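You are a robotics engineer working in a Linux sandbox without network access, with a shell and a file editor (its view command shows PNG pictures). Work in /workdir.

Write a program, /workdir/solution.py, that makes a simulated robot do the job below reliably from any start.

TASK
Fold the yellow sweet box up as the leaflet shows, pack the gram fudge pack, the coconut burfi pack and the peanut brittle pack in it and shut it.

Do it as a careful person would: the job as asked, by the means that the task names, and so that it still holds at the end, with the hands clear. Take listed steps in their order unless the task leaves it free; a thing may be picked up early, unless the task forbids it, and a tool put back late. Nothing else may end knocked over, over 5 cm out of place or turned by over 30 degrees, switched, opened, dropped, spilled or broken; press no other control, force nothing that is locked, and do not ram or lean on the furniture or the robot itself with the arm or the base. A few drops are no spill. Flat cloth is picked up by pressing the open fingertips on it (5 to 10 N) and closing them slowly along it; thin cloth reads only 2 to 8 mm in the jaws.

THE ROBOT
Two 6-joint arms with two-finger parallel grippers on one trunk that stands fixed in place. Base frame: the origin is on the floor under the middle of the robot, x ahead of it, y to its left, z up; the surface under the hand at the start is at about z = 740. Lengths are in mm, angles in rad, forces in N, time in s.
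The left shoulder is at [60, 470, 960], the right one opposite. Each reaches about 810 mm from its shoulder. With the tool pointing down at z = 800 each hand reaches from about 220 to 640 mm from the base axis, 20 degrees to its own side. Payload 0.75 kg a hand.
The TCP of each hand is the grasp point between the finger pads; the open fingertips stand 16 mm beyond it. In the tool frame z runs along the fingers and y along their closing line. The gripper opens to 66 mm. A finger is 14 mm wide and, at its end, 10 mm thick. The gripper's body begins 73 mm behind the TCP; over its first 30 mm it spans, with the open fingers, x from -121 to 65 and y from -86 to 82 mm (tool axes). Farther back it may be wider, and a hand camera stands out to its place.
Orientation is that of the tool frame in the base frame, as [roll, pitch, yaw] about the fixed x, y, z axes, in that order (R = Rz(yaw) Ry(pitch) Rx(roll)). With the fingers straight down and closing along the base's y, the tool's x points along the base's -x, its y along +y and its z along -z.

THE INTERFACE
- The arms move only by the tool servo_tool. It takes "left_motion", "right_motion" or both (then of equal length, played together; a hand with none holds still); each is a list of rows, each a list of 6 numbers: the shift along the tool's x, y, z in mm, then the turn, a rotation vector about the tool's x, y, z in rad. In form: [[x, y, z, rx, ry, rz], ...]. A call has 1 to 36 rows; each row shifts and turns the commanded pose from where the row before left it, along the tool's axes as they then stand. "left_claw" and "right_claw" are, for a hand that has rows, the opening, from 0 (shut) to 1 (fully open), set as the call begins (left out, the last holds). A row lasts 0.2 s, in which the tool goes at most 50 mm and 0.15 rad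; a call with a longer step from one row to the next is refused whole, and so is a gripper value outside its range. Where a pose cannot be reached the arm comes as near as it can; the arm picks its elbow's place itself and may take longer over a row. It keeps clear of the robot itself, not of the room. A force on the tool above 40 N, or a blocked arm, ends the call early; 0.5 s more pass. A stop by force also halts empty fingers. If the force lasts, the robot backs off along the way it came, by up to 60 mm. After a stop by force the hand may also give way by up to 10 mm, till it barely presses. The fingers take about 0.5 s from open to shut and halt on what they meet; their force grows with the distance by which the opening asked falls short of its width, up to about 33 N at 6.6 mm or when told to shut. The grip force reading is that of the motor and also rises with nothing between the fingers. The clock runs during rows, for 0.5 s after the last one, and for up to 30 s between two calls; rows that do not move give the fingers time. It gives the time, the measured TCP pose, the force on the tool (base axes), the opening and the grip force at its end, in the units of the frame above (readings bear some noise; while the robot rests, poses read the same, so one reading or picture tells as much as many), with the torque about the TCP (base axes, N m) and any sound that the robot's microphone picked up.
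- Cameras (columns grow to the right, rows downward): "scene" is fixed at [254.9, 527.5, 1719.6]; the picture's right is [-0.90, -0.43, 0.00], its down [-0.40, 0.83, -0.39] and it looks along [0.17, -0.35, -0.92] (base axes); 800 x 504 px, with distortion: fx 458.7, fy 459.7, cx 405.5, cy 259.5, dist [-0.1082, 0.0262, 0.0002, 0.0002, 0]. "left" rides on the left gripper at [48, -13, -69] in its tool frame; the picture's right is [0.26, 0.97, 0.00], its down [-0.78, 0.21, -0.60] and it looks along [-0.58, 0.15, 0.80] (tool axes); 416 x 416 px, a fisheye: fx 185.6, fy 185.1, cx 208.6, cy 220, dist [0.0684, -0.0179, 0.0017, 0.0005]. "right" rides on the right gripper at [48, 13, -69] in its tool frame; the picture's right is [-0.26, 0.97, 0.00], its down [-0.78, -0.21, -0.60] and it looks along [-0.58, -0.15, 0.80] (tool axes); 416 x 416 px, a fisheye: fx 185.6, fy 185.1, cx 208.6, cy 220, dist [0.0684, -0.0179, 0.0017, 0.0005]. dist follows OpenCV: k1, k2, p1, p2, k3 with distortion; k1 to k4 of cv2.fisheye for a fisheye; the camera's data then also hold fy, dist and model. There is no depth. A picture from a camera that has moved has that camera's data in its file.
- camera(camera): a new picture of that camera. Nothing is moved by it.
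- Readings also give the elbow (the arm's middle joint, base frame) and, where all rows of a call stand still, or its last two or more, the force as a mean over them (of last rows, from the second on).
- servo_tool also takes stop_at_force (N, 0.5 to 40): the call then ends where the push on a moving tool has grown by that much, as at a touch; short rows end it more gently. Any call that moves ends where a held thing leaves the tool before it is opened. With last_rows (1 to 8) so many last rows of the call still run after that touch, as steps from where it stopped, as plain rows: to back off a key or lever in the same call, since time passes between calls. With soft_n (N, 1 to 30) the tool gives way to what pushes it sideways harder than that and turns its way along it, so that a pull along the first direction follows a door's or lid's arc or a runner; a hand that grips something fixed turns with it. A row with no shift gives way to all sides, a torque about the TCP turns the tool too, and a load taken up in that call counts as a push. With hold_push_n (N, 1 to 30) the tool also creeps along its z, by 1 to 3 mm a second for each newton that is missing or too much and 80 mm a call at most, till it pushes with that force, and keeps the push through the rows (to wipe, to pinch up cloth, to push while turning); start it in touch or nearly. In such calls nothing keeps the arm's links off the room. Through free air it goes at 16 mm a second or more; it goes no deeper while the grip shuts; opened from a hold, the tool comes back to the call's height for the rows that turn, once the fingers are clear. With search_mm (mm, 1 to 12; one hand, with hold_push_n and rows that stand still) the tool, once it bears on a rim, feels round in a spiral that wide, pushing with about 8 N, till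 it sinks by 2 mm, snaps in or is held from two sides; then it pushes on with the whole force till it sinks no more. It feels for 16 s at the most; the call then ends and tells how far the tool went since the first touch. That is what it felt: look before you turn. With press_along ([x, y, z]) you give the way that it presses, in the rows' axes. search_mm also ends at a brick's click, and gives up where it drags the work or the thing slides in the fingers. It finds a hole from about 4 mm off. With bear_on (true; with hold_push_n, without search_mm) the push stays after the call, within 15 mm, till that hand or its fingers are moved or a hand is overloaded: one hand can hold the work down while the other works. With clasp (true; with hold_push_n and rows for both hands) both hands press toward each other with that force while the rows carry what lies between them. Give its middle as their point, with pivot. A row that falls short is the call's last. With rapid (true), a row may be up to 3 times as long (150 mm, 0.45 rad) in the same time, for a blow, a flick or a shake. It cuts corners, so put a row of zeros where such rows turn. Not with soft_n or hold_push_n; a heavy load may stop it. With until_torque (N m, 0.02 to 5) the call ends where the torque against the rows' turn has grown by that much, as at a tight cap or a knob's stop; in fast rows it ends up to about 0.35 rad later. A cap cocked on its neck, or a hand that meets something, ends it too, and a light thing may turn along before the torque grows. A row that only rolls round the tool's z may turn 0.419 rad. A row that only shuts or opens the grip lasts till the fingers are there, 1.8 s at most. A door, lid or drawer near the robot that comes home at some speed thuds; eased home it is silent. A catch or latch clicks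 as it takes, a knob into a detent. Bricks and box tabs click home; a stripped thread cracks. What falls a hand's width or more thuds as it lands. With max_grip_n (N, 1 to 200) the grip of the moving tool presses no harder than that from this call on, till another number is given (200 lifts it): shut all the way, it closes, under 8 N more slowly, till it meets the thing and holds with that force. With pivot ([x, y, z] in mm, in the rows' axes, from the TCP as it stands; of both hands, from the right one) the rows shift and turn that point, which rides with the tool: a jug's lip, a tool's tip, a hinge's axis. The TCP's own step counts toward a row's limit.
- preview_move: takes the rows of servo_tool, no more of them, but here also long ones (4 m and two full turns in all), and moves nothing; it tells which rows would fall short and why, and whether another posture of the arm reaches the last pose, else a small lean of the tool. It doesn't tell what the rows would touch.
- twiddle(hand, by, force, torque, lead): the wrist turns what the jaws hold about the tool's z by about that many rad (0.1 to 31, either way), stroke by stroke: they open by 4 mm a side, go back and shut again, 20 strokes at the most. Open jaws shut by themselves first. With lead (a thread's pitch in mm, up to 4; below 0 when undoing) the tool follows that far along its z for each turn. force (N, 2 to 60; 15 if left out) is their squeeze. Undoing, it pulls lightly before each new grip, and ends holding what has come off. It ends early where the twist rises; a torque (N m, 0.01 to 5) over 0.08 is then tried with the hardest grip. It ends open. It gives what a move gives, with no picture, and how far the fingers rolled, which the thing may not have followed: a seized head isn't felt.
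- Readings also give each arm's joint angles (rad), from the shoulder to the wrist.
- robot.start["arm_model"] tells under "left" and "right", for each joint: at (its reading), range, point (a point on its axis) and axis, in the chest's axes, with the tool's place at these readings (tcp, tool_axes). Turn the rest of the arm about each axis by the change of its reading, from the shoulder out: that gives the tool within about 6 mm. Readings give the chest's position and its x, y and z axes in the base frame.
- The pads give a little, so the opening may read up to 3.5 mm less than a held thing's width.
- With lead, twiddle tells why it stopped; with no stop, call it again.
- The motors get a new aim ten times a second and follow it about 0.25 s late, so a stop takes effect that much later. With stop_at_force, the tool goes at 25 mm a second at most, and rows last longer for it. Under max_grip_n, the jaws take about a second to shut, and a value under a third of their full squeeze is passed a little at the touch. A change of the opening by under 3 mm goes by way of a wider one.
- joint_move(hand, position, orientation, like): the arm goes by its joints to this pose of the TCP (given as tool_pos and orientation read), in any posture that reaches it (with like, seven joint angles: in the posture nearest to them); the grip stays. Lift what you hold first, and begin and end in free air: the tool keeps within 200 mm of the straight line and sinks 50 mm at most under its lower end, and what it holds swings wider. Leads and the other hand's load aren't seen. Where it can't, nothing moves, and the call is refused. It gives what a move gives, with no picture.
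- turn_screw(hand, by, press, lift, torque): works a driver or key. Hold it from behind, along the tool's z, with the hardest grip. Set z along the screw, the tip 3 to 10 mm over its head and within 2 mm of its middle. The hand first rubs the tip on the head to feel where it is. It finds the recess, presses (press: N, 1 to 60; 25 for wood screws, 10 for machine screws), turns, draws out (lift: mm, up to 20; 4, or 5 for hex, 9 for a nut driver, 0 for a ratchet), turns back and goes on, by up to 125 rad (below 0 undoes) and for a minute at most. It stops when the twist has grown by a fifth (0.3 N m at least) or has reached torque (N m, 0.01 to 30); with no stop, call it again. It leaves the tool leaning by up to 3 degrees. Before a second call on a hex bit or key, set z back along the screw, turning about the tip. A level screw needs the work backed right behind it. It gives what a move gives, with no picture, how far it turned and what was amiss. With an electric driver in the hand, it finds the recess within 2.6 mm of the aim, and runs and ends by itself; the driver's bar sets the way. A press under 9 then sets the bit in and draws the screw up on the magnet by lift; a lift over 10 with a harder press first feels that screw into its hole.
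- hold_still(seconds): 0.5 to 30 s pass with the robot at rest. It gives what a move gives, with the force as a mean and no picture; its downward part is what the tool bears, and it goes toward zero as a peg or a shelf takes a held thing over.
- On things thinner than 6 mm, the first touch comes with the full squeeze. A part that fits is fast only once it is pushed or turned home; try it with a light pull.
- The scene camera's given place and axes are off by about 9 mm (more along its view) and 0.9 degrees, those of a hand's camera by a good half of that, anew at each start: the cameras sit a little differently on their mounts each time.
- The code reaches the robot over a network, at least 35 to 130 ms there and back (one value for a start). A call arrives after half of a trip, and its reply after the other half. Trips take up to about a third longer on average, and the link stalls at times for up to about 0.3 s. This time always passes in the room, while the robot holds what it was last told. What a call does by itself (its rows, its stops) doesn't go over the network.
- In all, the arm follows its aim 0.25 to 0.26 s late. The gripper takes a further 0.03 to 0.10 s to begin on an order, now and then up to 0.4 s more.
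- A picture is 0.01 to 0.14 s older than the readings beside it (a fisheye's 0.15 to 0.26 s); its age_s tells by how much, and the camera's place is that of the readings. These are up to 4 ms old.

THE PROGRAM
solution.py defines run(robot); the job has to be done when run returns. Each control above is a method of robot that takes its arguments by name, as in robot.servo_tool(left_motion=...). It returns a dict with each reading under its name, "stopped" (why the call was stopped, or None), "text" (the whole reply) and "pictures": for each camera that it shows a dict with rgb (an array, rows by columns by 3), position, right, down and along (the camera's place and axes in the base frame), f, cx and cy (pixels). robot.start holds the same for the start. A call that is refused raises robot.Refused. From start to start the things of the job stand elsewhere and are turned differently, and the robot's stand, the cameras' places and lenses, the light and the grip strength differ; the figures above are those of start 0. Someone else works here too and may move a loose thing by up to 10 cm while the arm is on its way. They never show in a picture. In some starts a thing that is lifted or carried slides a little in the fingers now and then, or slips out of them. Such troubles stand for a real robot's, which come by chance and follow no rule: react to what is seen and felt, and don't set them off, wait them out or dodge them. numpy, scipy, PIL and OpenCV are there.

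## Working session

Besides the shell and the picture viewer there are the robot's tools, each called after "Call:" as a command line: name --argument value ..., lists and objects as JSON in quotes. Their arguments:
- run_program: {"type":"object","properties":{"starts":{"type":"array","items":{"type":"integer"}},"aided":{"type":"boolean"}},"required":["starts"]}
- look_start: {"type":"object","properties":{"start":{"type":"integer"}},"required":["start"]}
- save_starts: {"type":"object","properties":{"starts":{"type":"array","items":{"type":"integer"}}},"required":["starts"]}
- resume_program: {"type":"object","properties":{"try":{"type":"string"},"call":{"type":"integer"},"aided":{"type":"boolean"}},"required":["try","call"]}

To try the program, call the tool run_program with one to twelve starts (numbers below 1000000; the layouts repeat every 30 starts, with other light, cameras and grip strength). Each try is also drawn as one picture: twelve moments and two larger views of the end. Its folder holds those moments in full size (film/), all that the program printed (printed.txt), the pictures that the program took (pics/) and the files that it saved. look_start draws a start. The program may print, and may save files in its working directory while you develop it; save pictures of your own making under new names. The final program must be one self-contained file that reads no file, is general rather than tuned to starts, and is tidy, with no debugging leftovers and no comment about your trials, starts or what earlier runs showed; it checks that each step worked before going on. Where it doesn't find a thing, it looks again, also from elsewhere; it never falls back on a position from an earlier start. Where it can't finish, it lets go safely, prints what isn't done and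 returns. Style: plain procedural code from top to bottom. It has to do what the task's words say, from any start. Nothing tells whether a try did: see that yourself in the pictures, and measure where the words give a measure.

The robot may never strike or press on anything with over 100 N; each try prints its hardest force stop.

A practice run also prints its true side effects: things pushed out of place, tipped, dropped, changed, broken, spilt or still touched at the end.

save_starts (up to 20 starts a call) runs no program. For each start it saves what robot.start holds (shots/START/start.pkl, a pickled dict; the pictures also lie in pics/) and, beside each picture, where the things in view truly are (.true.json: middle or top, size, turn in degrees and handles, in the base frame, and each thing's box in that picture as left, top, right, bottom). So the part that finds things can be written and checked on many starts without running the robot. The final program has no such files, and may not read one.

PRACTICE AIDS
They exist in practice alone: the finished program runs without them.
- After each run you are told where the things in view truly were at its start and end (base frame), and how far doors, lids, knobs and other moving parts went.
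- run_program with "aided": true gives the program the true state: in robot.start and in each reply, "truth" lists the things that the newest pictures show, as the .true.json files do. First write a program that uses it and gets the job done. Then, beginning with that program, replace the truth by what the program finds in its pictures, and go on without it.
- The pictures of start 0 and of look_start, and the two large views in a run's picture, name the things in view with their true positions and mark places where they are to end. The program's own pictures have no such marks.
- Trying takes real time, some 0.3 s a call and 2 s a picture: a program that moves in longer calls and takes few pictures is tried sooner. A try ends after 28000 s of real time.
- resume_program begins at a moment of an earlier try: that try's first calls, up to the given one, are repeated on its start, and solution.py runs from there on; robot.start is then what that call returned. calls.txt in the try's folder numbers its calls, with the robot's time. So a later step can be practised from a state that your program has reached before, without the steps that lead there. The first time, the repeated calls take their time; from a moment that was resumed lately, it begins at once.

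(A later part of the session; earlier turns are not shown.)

```bash
cd /workdir; ls; wc -l src/*.py dev/*.py; cat b
```

```text
b
ck
dev
lastlog
pics
runs
shots
solution.py
src
start0
tmp
tr
   351 src/a_arm.py
   257 src/b_cam.py
    96 src/c_survey.py
    59 src/d_box.py
   298 src/e_track.py
   353 src/f_fold.py
   164 src/g_pack.py
   247 src/h_job.py
    56 dev/dry.py
    15 dev/e1.py
    19 dev/e10.py
    32 dev/e11.py
    24 dev/e12.py
    23 dev/e13.py
    26 dev/e14.py
    37 dev/e15.py
     9 dev/e16.py
    15 dev/e17.py
    12 dev/e18.py
     7 dev/e19.py
    18 dev/e2.py
     5 dev/e20.py
    10 dev/e21.py
    16 dev/e22.py
    10 dev/e23.py
    23 dev/e24.py
    33 dev/e25.py
    23 dev/e3.py
    24 dev/e4.py
    25 dev/e5.py
    21 dev/e6.py
    14 dev/e7.py
     7 dev/e8.py
    27 dev/e9.py
   112 dev/h.py
    96 dev/lib0.py
    23 dev/lib1.py
    15 dev/mont.py
    23 dev/off.py
    44 dev/p0.py
    33 dev/tk.py
    94 dev/vis0.py
  2796 total
#!/bin/bash
cd /workdir; cat src/[a-y]_*.py dev/h.py "$@" > solution.py; python3 -c "import ast;ast.parse(open('/workdir/solution.py').read())"
```

```bash
cd /workdir; cat src/a_arm.py src/b_cam.py
```

```text
"""Folds the yellow sweet box, packs the three sweet packs in it and shuts it.

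Lengths are in mm. Poses are 4 x 4 matrices. The box frame has its origin in the
middle of the box's floor, x to the right and y toward the lid.
"""
import cv2
import numpy as np
from scipy.ndimage import map_coordinates
from scipy.optimize import least_squares
from scipy.spatial.transform import Rotation, Slerp

TABLE = 740.0
HANDS = ("left", "right")
SIDE = {"left": -1.0, "right": 1.0}
UP = np.array([0.0, 0.0, 1.0])

UPPER_ARM, ELBOW_OFFSET, FOREARM, HAND_LENGTH = 300.0, 59.55, 300.0, 199.7
JOINT_LOW = np.array([-3.0, -1.8, 0.3, -3.0, 0.15, -3.0])
JOINT_HIGH = np.array([3.0, 1.18, 3.05, 3.0, 2.15, 3.0])
JOINT_STIFFNESS = np.array([43.0, 265.0, 227.0, 10.4, 37.0, 10.4])
JOINT_LAG = np.radians([0.15, 1.1, 0.27, 0.15, 0.22, 0.15])
TIP, PAD, OPENING = 16.0, 10.0, 66.0

world = {}


class Trouble(Exception):
    """A step did not work and cannot be put right."""


# ---------------------------------------------------------------- geometry

def unit(v):
    v = np.asarray(v, float)
    return v / np.linalg.norm(v)


def sind(degrees):
    return np.sin(np.radians(degrees))


def cosd(degrees):
    return np.cos(np.radians(degrees))


def wrap(degrees):
    return (degrees + 180.0) % 360.0 - 180.0


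def rot_y(a):
    c, s = np.cos(a), np.sin(a)
    return np.array([[c, 0, s], [0, 1, 0], [-s, 0, c]])


def rot_z(a):
    c, s = np.cos(a), np.sin(a)
    return np.array([[c, -s, 0], [s, c, 0], [0, 0, 1]])


def rotation(vector):
    return cv2.Rodrigues(np.asarray(vector, float))[0]


def rotation_vector(matrix):
    return Rotation.from_matrix(matrix).as_rotvec()


def pose(position=(0, 0, 0), axes=np.eye(3)):
    result = np.eye(4)
    result[:3, :3], result[:3, 3] = axes, position
    return result


def inverse(p):
    return pose(-p[:3, :3].T @ p[:3, 3], p[:3, :3].T)


def apply(p, points):
    return np.asarray(points, float) @ p[:3, :3].T + p[:3, 3]


def turn_about(point, axis, degrees):
    axes = rotation(unit(axis) * np.radians(degrees))
    return pose(point - axes @ np.asarray(point, float), axes)


def flat_pose(x, y, yaw, z=TABLE):
    return pose((x, y, z), rot_z(np.radians(yaw)))


def yaw_of(p):
    return np.degrees(np.arctan2(p[1, 0], p[0, 0]))


def tool_axes(along, closing):
    z = unit(along)
    y = unit(closing - z * (np.asarray(closing, float) @ z))
    return np.column_stack([np.cross(y, z), y, z])


def leaning(heading, tilt):
    """The direction that points down, tilted toward a heading."""
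    return np.array([cosd(heading) * sind(tilt), sind(heading) * sind(tilt), -cosd(tilt)])


def tool_at(point, axes, spot=(0, 0, TIP)):
    """The tool pose that puts a spot of the tool on a point."""
    return pose(np.asarray(point, float) - axes @ np.asarray(spot, float), axes)


def raised(p, height):
    return pose(UP * height) @ p


# ---------------------------------------------------------------- the arms

def arm_points(hand, q):
    """The tool pose, the elbow and the wrist for these joint angles."""
    axes = rot_z(SIDE[hand] * q[0]) @ rot_y(q[1])
    elbow = world["shoulder"][hand] + axes @ [ELBOW_OFFSET, 0, UPPER_ARM]
    axes = axes @ rot_y(q[2])
    wrist = elbow + axes[:, 2] * FOREARM
    axes = axes @ rot_z(SIDE[hand] * q[3]) @ rot_y(q[4]) @ rot_z(SIDE[hand] * q[5])
    return pose(wrist + axes[:, 2] * HAND_LENGTH, axes), elbow, wrist


def forward(hand, q):
    return arm_points(hand, q)[0]


def joints_for(hand, p):
    """The joint angles for a tool pose; beyond reach, those of the stretched arm."""
    wrist = p[:3, 3] - p[:3, 2] * HAND_LENGTH - world["shoulder"][hand]
    upper, skew = np.hypot(ELBOW_OFFSET, UPPER_ARM), np.arctan2(ELBOW_OFFSET, UPPER_ARM)
    bend = np.arccos(np.clip((wrist @ wrist - upper ** 2 - FOREARM ** 2) / (2 * upper * FOREARM), -1, 1))
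    heading = np.arctan2(wrist[1], wrist[0])
    lift = (np.arctan2(np.hypot(wrist[0], wrist[1]), wrist[2]) - skew
            - np.arctan2(FOREARM * np.sin(bend), upper + FOREARM * np.cos(bend)))
    m = (rot_z(heading) @ rot_y(lift + bend + skew)).T @ p[:3, :3]
    s = SIDE[hand]
    return np.array([s * heading, lift, bend + skew, s * np.arctan2(m[1, 2], m[0, 2]),
                     np.arccos(np.clip(m[2, 2], -1, 1)), s * np.arctan2(m[2, 1], -m[2, 0])])


def room_in_joints(hand, poses):
    """How far (rad) the joints stay from their ends through these poses; below 0 they are out of reach."""
    q = np.array([joints_for(hand, p) for p in poses]) - world["offset"][hand]
    if np.any(np.abs(np.diff(q, axis=0)) > np.pi):
        return -1.0
    return min((q - JOINT_LOW).min(), (JOINT_HIGH - q).min())


def jacobian(hand, q):
    """The tool's shift (m) and turn per joint angle."""
    here = forward(hand, q)
    columns = []
    for step in 1e-5 * np.eye(6):
        there = forward(hand, q + step)
        spin = there[:3, :3] @ here[:3, :3].T
        columns.append(np.r_[(there[:3, 3] - here[:3, 3]) / 1000, spin[2, 1], spin[0, 2], spin[1, 0]] / 1e-5)
    return np.array(columns).T


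def read_pose(hand):
    reply = world["reply"]
    return pose(reply[hand + "_tool_pos"], Rotation.from_euler("xyz", reply[hand + "_orientation"]).as_matrix())


def read_joints(hand):
    coarse = np.delete(world["reply"][hand + "_joint angles"], 2)
    fine = joints_for(hand, read_pose(hand))
    return fine if np.abs(fine - coarse).max() < 0.02 else coarse


def true_joints(hand):
    return read_joints(hand) + world["offset"][hand]


def true_pose(hand):
    return forward(hand, true_joints(hand))


def aimed_pose(hand):
    return forward(hand, world["aim"][hand])


def gap(hand):
    return world["reply"][hand + "_finger_gap"]


def friction_and_sag(hand, q):
    """How far each joint lags behind its command, and how far the weight pulls it."""
    tool, elbow, wrist = arm_points(hand, q)
    out = rot_z(SIDE[hand] * q[0])[:, 0]
    levers = (np.array([elbow, wrist, tool[:3, 3]]) - world["shoulder"][hand]) @ out
    load = levers @ [0.0092, 0.0092, 0.004]
    return JOINT_LAG, np.radians([0, 0.2 * load - 0.95, 0.1, 0, 0, 0])


def start_arms(robot):
    start = robot.start
    world.update(robot=robot, reply=start, clicks=0, pinned={})
    world["shoulder"] = {h: np.array(start["arm_model"][h]["point"][1]) + [0, 0, 960] for h in HANDS}
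    for key in ("offset", "lead", "trim"):
        world[key] = {h: np.zeros(6) for h in HANDS}
    world["push"] = {h: np.zeros(3) for h in HANDS}
    world["spot"] = {h: np.zeros(3) for h in HANDS}
    world["aim"] = {h: read_joints(h) for h in HANDS}
    world["command"] = {h: read_pose(h) for h in HANDS}


def between(a, b, count):
    turns = Slerp([0, 1], Rotation.from_matrix([a[:3, :3], b[:3, :3]]))
    return [pose(a[:3, 3] + (b[:3, 3] - a[:3, 3]) * t, turns(t).as_matrix())
            for t in np.arange(1, count + 1) / count]


def steps_between(a, b, step, turn):
    angle = np.linalg.norm(rotation_vector(a[:3, :3].T @ b[:3, :3]))
    return max(1, int(np.ceil(max(np.linalg.norm(b[:3, 3] - a[:3, 3]) / step, angle / turn) - 1e-6)))


def joint_path(hand, poses, step=25.0, turn=0.1):
    """Joint angles along straight lines through the poses."""
    way = [aimed_pose(hand)]
    for goal in poses:
        way += between(way[-1], goal, steps_between(way[-1], goal, step, turn))
    if len(way) > 1 and room_in_joints(hand, way[1:]) < 0:
        raise Trouble(f"the {hand} arm cannot reach where it is needed")
    return [joints_for(hand, p) for p in way[1:]]


def spring_for(hand, q, force):
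    """How far the joints give way when the hand presses with this force at its spot of contact."""
    lever = forward(hand, q)[:3, :3] @ world["spot"][hand] / 1000
    return jacobian(hand, q).T @ np.r_[force, np.cross(lever, force)] / JOINT_STIFFNESS


def command_for(hand, q):
    """The pose to command so that the soft joints come to q and press with the hand's push."""
    lag, sag = friction_and_sag(hand, q)
    world["lead"][hand] = np.clip(world["lead"][hand] + 12 * (q - world["aim"][hand]), -lag, lag)
    world["aim"][hand] = q
    spring = spring_for(hand, q, world["push"][hand])
    return forward(hand, q - world["offset"][hand] + world["lead"][hand] + world["trim"][hand] + spring - sag)


def play(paths, grips=None, parts=1, carrying=False, **options):
    """Plays joint paths, one entry a row. Returns False if they were cut short."""
    count = max(len(path) for path in paths.values())
    rows = {hand: [] for hand in paths}
    for i in range(count):
        goals = {h: command_for(h, path[min(i, len(path) - 1)]) for h, path in paths.items()}
        pieces = max(parts, *(steps_between(world["command"][h], goals[h], 48.0, 0.145) for h in paths))
        for hand in paths:
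            for p in between(world["command"][hand], goals[hand], pieces):
                step = inverse(world["command"][hand]) @ p
                rows[hand].append(np.r_[step[:3, 3], rotation_vector(step[:3, :3])].tolist())
                world["command"][hand] = p
    for first in range(0, max(len(r) for r in rows.values()), 36):
        call = {hand + "_motion": rows[hand][first:first + 36] for hand in paths}
        for hand, width in (grips or {}).items():
            call[hand + "_claw"] = float(np.clip(width / OPENING, 0, 1))
        note(world["robot"].servo_tool(**call, **options))
        if world["reply"]["stopped"] or any("out of reach" in key for key in world["reply"]):
            return recover(paths, grips, carrying)
    return True


def note(reply):
    world["reply"] = reply
    world["clicks"] += str(reply.get("heard", "")).count("click")


def recover(paths, grips, carrying):
    """A stop leaves both hands slack. A hand that was not at fault presses again, and after a harmless stop all goes on."""
    why = str(world["reply"]["stopped"])
    world["command"] = {hand: read_pose(hand) for hand in HANDS}
    idle = [hand for hand in HANDS if hand not in paths]
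    overloaded = [hand for hand in idle if hand + " hand" in why and np.linalg.norm(world["push"][hand]) > 8]
    for hand in overloaded:
        world["push"][hand] = 0.8 * world["push"][hand]
    if overloaded or ("left the tool" in why and not carrying):
        return play({hand: rest_of(hand, paths.get(hand, [world["aim"][hand]])) for hand in HANDS}, grips, 3, carrying)
    for hand in HANDS:
        if hand in paths or not world["push"][hand].any():
            world["aim"][hand] = true_joints(hand)
            world["lead"][hand], world["trim"][hand], world["push"][hand] = np.zeros(6), np.zeros(6), np.zeros(3)
    for hand in idle:
        if world["push"][hand].any():
            play({hand: [world["aim"][hand]]}, parts=6)
    return False


def rest_of(hand, path):
    return path[np.linalg.norm(np.array(path) - true_joints(hand), axis=1).argmin():]


def move(hand, *poses, grip=None, step=25.0, turn=0.1, wait=0, **options):
    """Moves a hand along straight lines; the grip (mm) is set as the move begins."""
    path = joint_path(hand, poses, step, turn) or [world["aim"][hand]]
    return play({hand: path + [path[-1]] * wait}, None if grip is None else {hand: grip}, **options)


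def pause(seconds):
    note(world["robot"].hold_still(seconds=seconds))


def set_grip(hand, width, wait=2, **options):
    return move(hand, grip=width, wait=wait, **options)


def press(hand, force, spot=None):
    """Leans the hand on what it touches with this force (N, base axes) at a spot of the tool."""
    q, before = world["aim"][hand], world["push"][hand]
    if spot is not None:
        world["spot"][hand] = np.asarray(spot, float)
    change = np.asarray(force, float) - before
    world["lead"][hand] = np.clip(world["lead"][hand] + 6 * spring_for(hand, q, change), -JOINT_LAG, JOINT_LAG)
    world["push"][hand] = np.asarray(force, float)
    return play({hand: [q]}, parts=int(np.linalg.norm(change) / 4) + 2)


def settle(hand, tolerance=1.2, tries=3):
    """Trims the command until the hand, in free air, stands where it is aimed."""
    for _ in range(tries):
        q = world["aim"][hand]
        miss = q - true_joints(hand)
        effect = jacobian(hand, q) * miss
        if np.linalg.norm(effect[:3].sum(1)) * 1000 < tolerance and np.linalg.norm(effect[3:].sum(1)) < 0.008:
            return
        matters = np.maximum(np.linalg.norm(effect[:3], axis=0) * 1000, np.abs(miss) * 120) > 0.4 * tolerance
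        lead = np.where(matters, np.sign(miss) * friction_and_sag(hand, q)[0], world["lead"][hand])
        onward = matters & (lead * world["lead"][hand] > 0)
        trim = world["trim"][hand] + np.where(onward, miss, np.where(matters, 0.5 * miss, 0))
        world["trim"][hand], world["lead"][hand] = np.clip(trim, -0.1, 0.1), lead
        move(hand)


def swing_path(hand, goal):
    """A path that is straight in the joints."""
    if room_in_joints(hand, [goal]) < 0:
        raise Trouble(f"the {hand} arm cannot reach where it is needed")
    q, target = world["aim"][hand], joints_for(hand, goal)
    count = int(max(np.abs(target - q).max() / 0.11, np.linalg.norm(goal[:3, 3] - aimed_pose(hand)[:3, 3]) / 32)) + 1
    world["trim"][hand] = np.zeros(6)
    return [q + (target - q) * (i + 1) / count for i in range(count)]


def swing(hand, goal, grip=None, carrying=False):
    return play({hand: swing_path(hand, goal)}, None if grip is None else {hand: grip}, carrying=carrying)


# ---------------------------------------------------------------- cameras

def given_camera(picture):
    axes = np.column_stack([picture["right"], picture["down"], picture["along"]])
    return pose(picture["position"], Rotation.from_matrix(axes).as_matrix())


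def project(picture, camera, points):
    q = (np.asarray(points, float) - camera[:3, 3]) @ camera[:3, :3]
    k = picture["dist"]
    if picture["model"] == "fisheye":
        radius = np.hypot(q[..., 0], q[..., 1]) + 1e-9
        t = np.minimum(np.arctan2(radius, q[..., 2]), 1.7)
        scale = t * (1 + t ** 2 * (k[0] + t ** 2 * (k[1] + t ** 2 * (k[2] + t ** 2 * k[3])))) / radius
        x, y = q[..., 0] * scale, q[..., 1] * scale
    else:
        depth = np.maximum(q[..., 2], 1e-3)
        a, b = q[..., 0] / depth, q[..., 1] / depth
        r2 = np.minimum(a * a + b * b, 3.0)
        scale = 1 + r2 * (k[0] + r2 * (k[1] + r2 * k[4]))
        x = a * scale + 2 * k[2] * a * b + k[3] * (r2 + 2 * a * a)
        y = b * scale + k[2] * (r2 + 2 * b * b) + 2 * k[3] * a * b
    return np.stack([picture["f"] * x + picture["cx"], picture["fy"] * y + picture["cy"]], -1)


def sample(image, pixels):
    return map_coordinates(image, [pixels[..., 1], pixels[..., 0]], order=1)


def yellowness(rgb):
    """About 1 on the card and 0 on the table, whatever the light."""
    red, green, blue = np.moveaxis(rgb, -1, 0)
    return np.clip(7 * (2 * green - red - blue) / (red + green + blue + 20), 0, 1) * (green < 1.12 * red)


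def card_votes(rgb):
    """1 on the card, -1 on what is clearly not card, 0 on the dark robot."""
    return np.where(yellowness(rgb) > 0.45, 1, np.where(rgb.max(-1) > 80, -1, 0)).astype(np.float32)


def prepare(picture, name):
    """Adds to a picture what the searches need, and the arms' readings at that moment."""
    rgb = cv2.GaussianBlur(picture["rgb"].astype(np.float32), (0, 0), 0.7)
    return dict(picture, name=name, smooth=rgb, bright=rgb.max(-1), yellow=yellowness(rgb),
                joints={h: read_joints(h) for h in HANDS})


def look(name):
    if name in HANDS:
        pause(0.5)
    return prepare(world["robot"].camera(camera=name)["pictures"][name], name)


def camera_of(picture):
    name = picture["name"]
    if name == "scene":
        return world["mount"][name]
    return forward(name, picture["joints"][name] + world["offset"][name]) @ world["mount"][name]


def nudged(p, change):
    return pose(p[:3, 3] + change[:3], rotation(change[3:6]) @ p[:3, :3])


def image_normals(picture, camera, points, tangents, outward):
    """The pixels of edge points and the edges' outward normals in the picture."""
    pixels = project(picture, camera, points)
    along = project(picture, camera, points + 0.5 * tangents) - pixels
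    normals = np.stack([along[:, 1], -along[:, 0]], -1) / (np.linalg.norm(along, axis=1, keepdims=True) + 1e-9)
    sign = ((project(picture, camera, points + 0.5 * outward) - pixels) * normals).sum(1)
    return pixels, normals * np.where(sign < 0, -1, 1)[:, None]


def peaks(response, places):
    """The place and height of each row's maximum, and whether it is a true peak."""
    k = np.clip(response.argmax(1), 1, response.shape[1] - 2)
    a, b, c = (response[np.arange(len(k)), k + d] for d in (-1, 0, 1))
    shift = np.clip(0.5 * (a - c) / (a - 2 * b + c - 1e-9), -1, 1) * (places[1] - places[0])
    return places[k] + shift, b, (b >= a) & (b >= c) & (a > 0) & (c > 0)


def top_view(picture, image, xs, ys, height=TABLE):
    """An image made from a picture, resampled on a level grid; rows follow xs and columns ys."""
    grid = np.stack(np.meshgrid(xs, ys, [height], indexing="ij"), -1)[:, :, 0]
    pixels = project(picture, camera_of(picture), grid).astype(np.float32)
    return cv2.remap(image, pixels[..., 0], pixels[..., 1], cv2.INTER_LINEAR)


def match_shape(view, xs, ys, corners, yaws):
    """The x, y and yaw at which a flat shape best covers the high values of a top view, and a score up to 1."""
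    cell = xs[1] - xs[0]
    half, best = int(np.linalg.norm(corners, axis=1).max() / cell) + 5, (0, 0, 0, -1)
    for yaw in yaws:
        turned = corners @ rot_z(np.radians(yaw))[:2, :2].T / cell + half
        shape = cv2.fillPoly(np.zeros((2 * half + 1, 2 * half + 1), np.float32),
                             [np.round(turned[:, ::-1]).astype(np.int32)], 1)
        template = 2 * shape - cv2.dilate(shape, np.ones((9, 9)))
        scores = cv2.matchTemplate(np.pad(view, half), template, cv2.TM_CCORR) / shape.sum()
        row, column = np.unravel_index(scores.argmax(), scores.shape)
        best = max(best, (xs[row], ys[column], yaw, scores.max()), key=lambda b: b[3])
    return best


def climb(score, state, steps):
    """Changes a state's x, y and yaw in ever smaller steps for as long as the score grows."""
    best = score(state)
    for size in steps:
        moves = [sign * size * axis for axis in np.eye(len(state))[:3] * [[1], [1], [0.5]] for sign in (1, -1)]
        for _ in range(15):
            value, k = max((score(state + move), k) for k, move in enumerate(moves))
            if value <= best:
                break
            best, state = value, state + moves[k]
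    return state


# ---------------------------------------------------------------- calibration

CARD = 1.6
HALF_OUTLINE = np.array([
    (10, -133.2), (94, -133.2), (94, -131.7), (128, -129.5), (151.2, -114.5), (151.2, -66), (151.5, -62.2),
    (169.5, -62.2), (169.5, -59), (245.7, -56), (245.7, -44), (247.6, -43), (247.6, -20), (245.7, -19),
    (245.7, 19), (247.6, 20), (247.6, 43), (245.7, 44), (245.7, 56), (169.5, 59), (169.5, 62.2), (151.5, 62.2),
    (151.2, 66), (151.2, 115), (128, 130), (98, 132), (98, 137), (110, 141.5), (126.5, 153.5), (151.9, 185),
    (151.9, 226), (87.5, 249), (87.5, 254), (83.7, 254), (83.7, 300), (79.5, 310.5), (73.5, 316.5), (63, 321.2),
    (0, 321.2)])
OUTLINE = np.vstack([HALF_OUTLINE, HALF_OUTLINE[-2::-1] * [-1, 1]])


def edge_samples(corners, spacing=6.0):
    """Points, tangents and outward normals along a counterclockwise chain of corners."""
    points, tangents = [], []
    for a, b in zip(corners[:-1], corners[1:]):
        length = np.linalg.norm(b - a)
        count = max(1, int((length - 3) / spacing)) if length > 7 else 0
        for i in range(count):
            tangents.append(np.r_[(b - a) / length, 0])
            points.append(np.r_[a, 0] + tangents[-1] * (1.5 + (length - 3) * (i + 0.5) / count))
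    points, tangents = np.reshape(points, (-1, 3)), np.reshape(tangents, (-1, 3))
    return points, tangents, np.cross(tangents, UP)


def outline_edges(picture, camera, box, reach):
    """Finds the flat blank's outline within reach (pixels) of where it is expected."""
    points, tangents, outward = edge_samples(OUTLINE)
    points = points + UP * CARD
    pixels, normals = image_normals(picture, camera, apply(box, points), tangents @ box[:3, :3].T,
                                    outward @ box[:3, :3].T)
    places = np.arange(-reach - 2, reach + 2.01, 0.5)
    scan = pixels[:, None] + normals[:, None] * places[:, None]
    yellow, bright = sample(picture["yellow"], scan), sample(picture["bright"], scan)
    alike = np.minimum(bright[:, :-4], bright[:, 4:]) > 0.5 * np.maximum(bright[:, :-4], bright[:, 4:])
    fall = (yellow[:, :-4] - yellow[:, 4:]) * alike
    shift, height, good = peaks(fall, places[2:-2])
    good &= height > 0.25
    return points[good], (pixels + normals * shift[:, None])[good], normals[good]


def edge_misses(picture, camera, points, pixels, normals):
    return ((project(picture, camera, points) - pixels) * normals).sum(1)


def camera_on_blank(picture, box, reaches):
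    """The camera pose that best lays the blank's outline on the picture, and the edges found."""
    guess, change = camera_of(picture), np.zeros(6)
    scale = np.array([20, 20, 20, 0.07, 0.07, 0.07])
    for reach in reaches:
        points, pixels, normals = outline_edges(picture, nudged(guess, change * scale), box, reach)

        def misses(x):
            return np.r_[edge_misses(picture, nudged(guess, x * scale), apply(box, points), pixels, normals), x]

        change = least_squares(misses, change, loss="cauchy", f_scale=max(0.5, reach / 4)).x
    return (points, pixels, normals), np.abs(misses(change)[:-6])


def finger_edges(hand, opening):
    """Points, tangents and outward directions on the outline of the two fingertips."""
    points, tangents, outward = [], [], []
    for side in (-1, 1):
        far = side * SIDE[hand] > 0
        front, back = np.array([8.56, side * opening / 2, TIP]), np.array([-1.76, side * opening / 2, TIP])
        inside = np.array([3, side * (opening / 2 + 2), 0])
        lines = [(front, unit(back - front), np.linspace(2, 8, 6)),
                 (back, np.array([-0.099 if far else -0.211, 0, -1]), np.linspace(2, 18, 10)),
                 (front, np.array([0.244 if far else 0.218, side * 0.35, -1]), np.linspace(2, 18, 10))]
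        for origin, direction, places in lines:
            for t in places:
                points.append(origin + direction * t)
                tangents.append(direction)
                outward.append(unit(points[-1] - inside))
    return np.array(points), np.array(tangents), np.array(outward)


def find_fingers(picture, mount):
    """Finds the open fingertips in a hand's picture; they show how its camera sits."""
    points, tangents, outward = finger_edges(picture["name"], OPENING)
    normals = image_normals(picture, mount, points, tangents, outward)[1]
    red = picture["smooth"][..., 0]
    shifts = np.stack(np.meshgrid(*[np.arange(-13, 13.1)] * 3), -1).reshape(-1, 3)
    pixels = project(picture, mount, points - shifts[:, None])
    contrast = np.log((sample(red, pixels + 2 * normals) + 25) / (sample(red, pixels - 2 * normals) + 25))
    shift = shifts[np.clip(contrast, -0.5, 0.5).mean(1).argmax()]
    for reach in (4, 2, 2):
        pixels, places = project(picture, mount, points - shift), np.arange(-reach - 1, reach + 1.01, 0.25)
        scan = sample(red, pixels[:, None] + normals[:, None] * places[:, None])
        rise = scan[:, 8:] - scan[:, :-8]
        weight = np.maximum(rise - 0.5 * rise.max(1, keepdims=True), 0) + 1e-9
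        pixels = pixels + normals * ((weight * places[4:-4]).sum(1) / weight.sum(1))[:, None]
        good = rise.max(1) > 12
        shift = least_squares(lambda x: np.r_[edge_misses(picture, mount, points - x, pixels, normals) * good, x / 20],
                              shift, loss="cauchy", f_scale=0.5).x
    return shift, (points[good], pixels[good], normals[good])


def find_blank(pictures):
    """Searches the whole table for the flat blank. Returns x, y, yaw and a score up to 1."""
    xs, ys = np.arange(0, 900, 4.0), np.arange(-250, 800, 4.0)
    votes = sum(top_view(picture, card_votes(picture["smooth"]), xs, ys) for picture in pictures)
    return match_shape(np.clip(votes, -1, 1), xs, ys, OUTLINE, range(-180, 180, 3))


def calibrate(pictures, fingers):
    """Fits the joints' offsets, the cameras' mounts and the blank's place to pictures of the flat blank.

    Returns the camera's name for each picture that fits well."""
    place, mounts = np.array(world["place"]), world["given"]
    scale = np.r_[[20, 20, 5], [0.035] * 12, ([5] * 3 + [0.007] * 3) * 2, [8] * 3 + [0.012] * 3]

    def adopt(x):
        x = x * scale
        world["place"] = place + x[:3]
        world["offset"] = {"left": x[3:9], "right": x[9:15]}
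        world["mount"] = {name: nudged(mounts[name], x[i:i + 6])
                          for name, i in (("left", 15), ("right", 21), ("scene", 27))}
        return flat_pose(*world["place"])

    def misses(x):
        box = adopt(x)
        parts = [edge_misses(p, camera_of(p), apply(box, e[0]), e[1], e[2]) for p, e in views]
        parts += [edge_misses(p, world["mount"][p["name"]], *e) for p, e in fingers]
        return np.concatenate(parts + [x])

    views = []
    for picture in pictures:
        edges, miss = camera_on_blank(picture, flat_pose(*place), (24, 16, 10, 6, 4, 2.5))
        if np.sum(miss < 0.7) > max(35, 0.6 * len(miss)):
            views.append((picture, edges))
    x = least_squares(misses, np.zeros(len(scale)), loss="soft_l1", max_nfev=25).x
    for reach in (4, 2):
        box = adopt(x)
        views = [(p, outline_edges(p, camera_of(p), box, reach)) for p in pictures]
        x = least_squares(misses, x, loss="cauchy", f_scale=0.6, max_nfev=15).x
    box = adopt(x)
    return [p["name"] for p, e in views if np.sum(np.abs(edge_misses(p, camera_of(p), apply(box, e[0]), *e[1:])) < 1) > 35]
```

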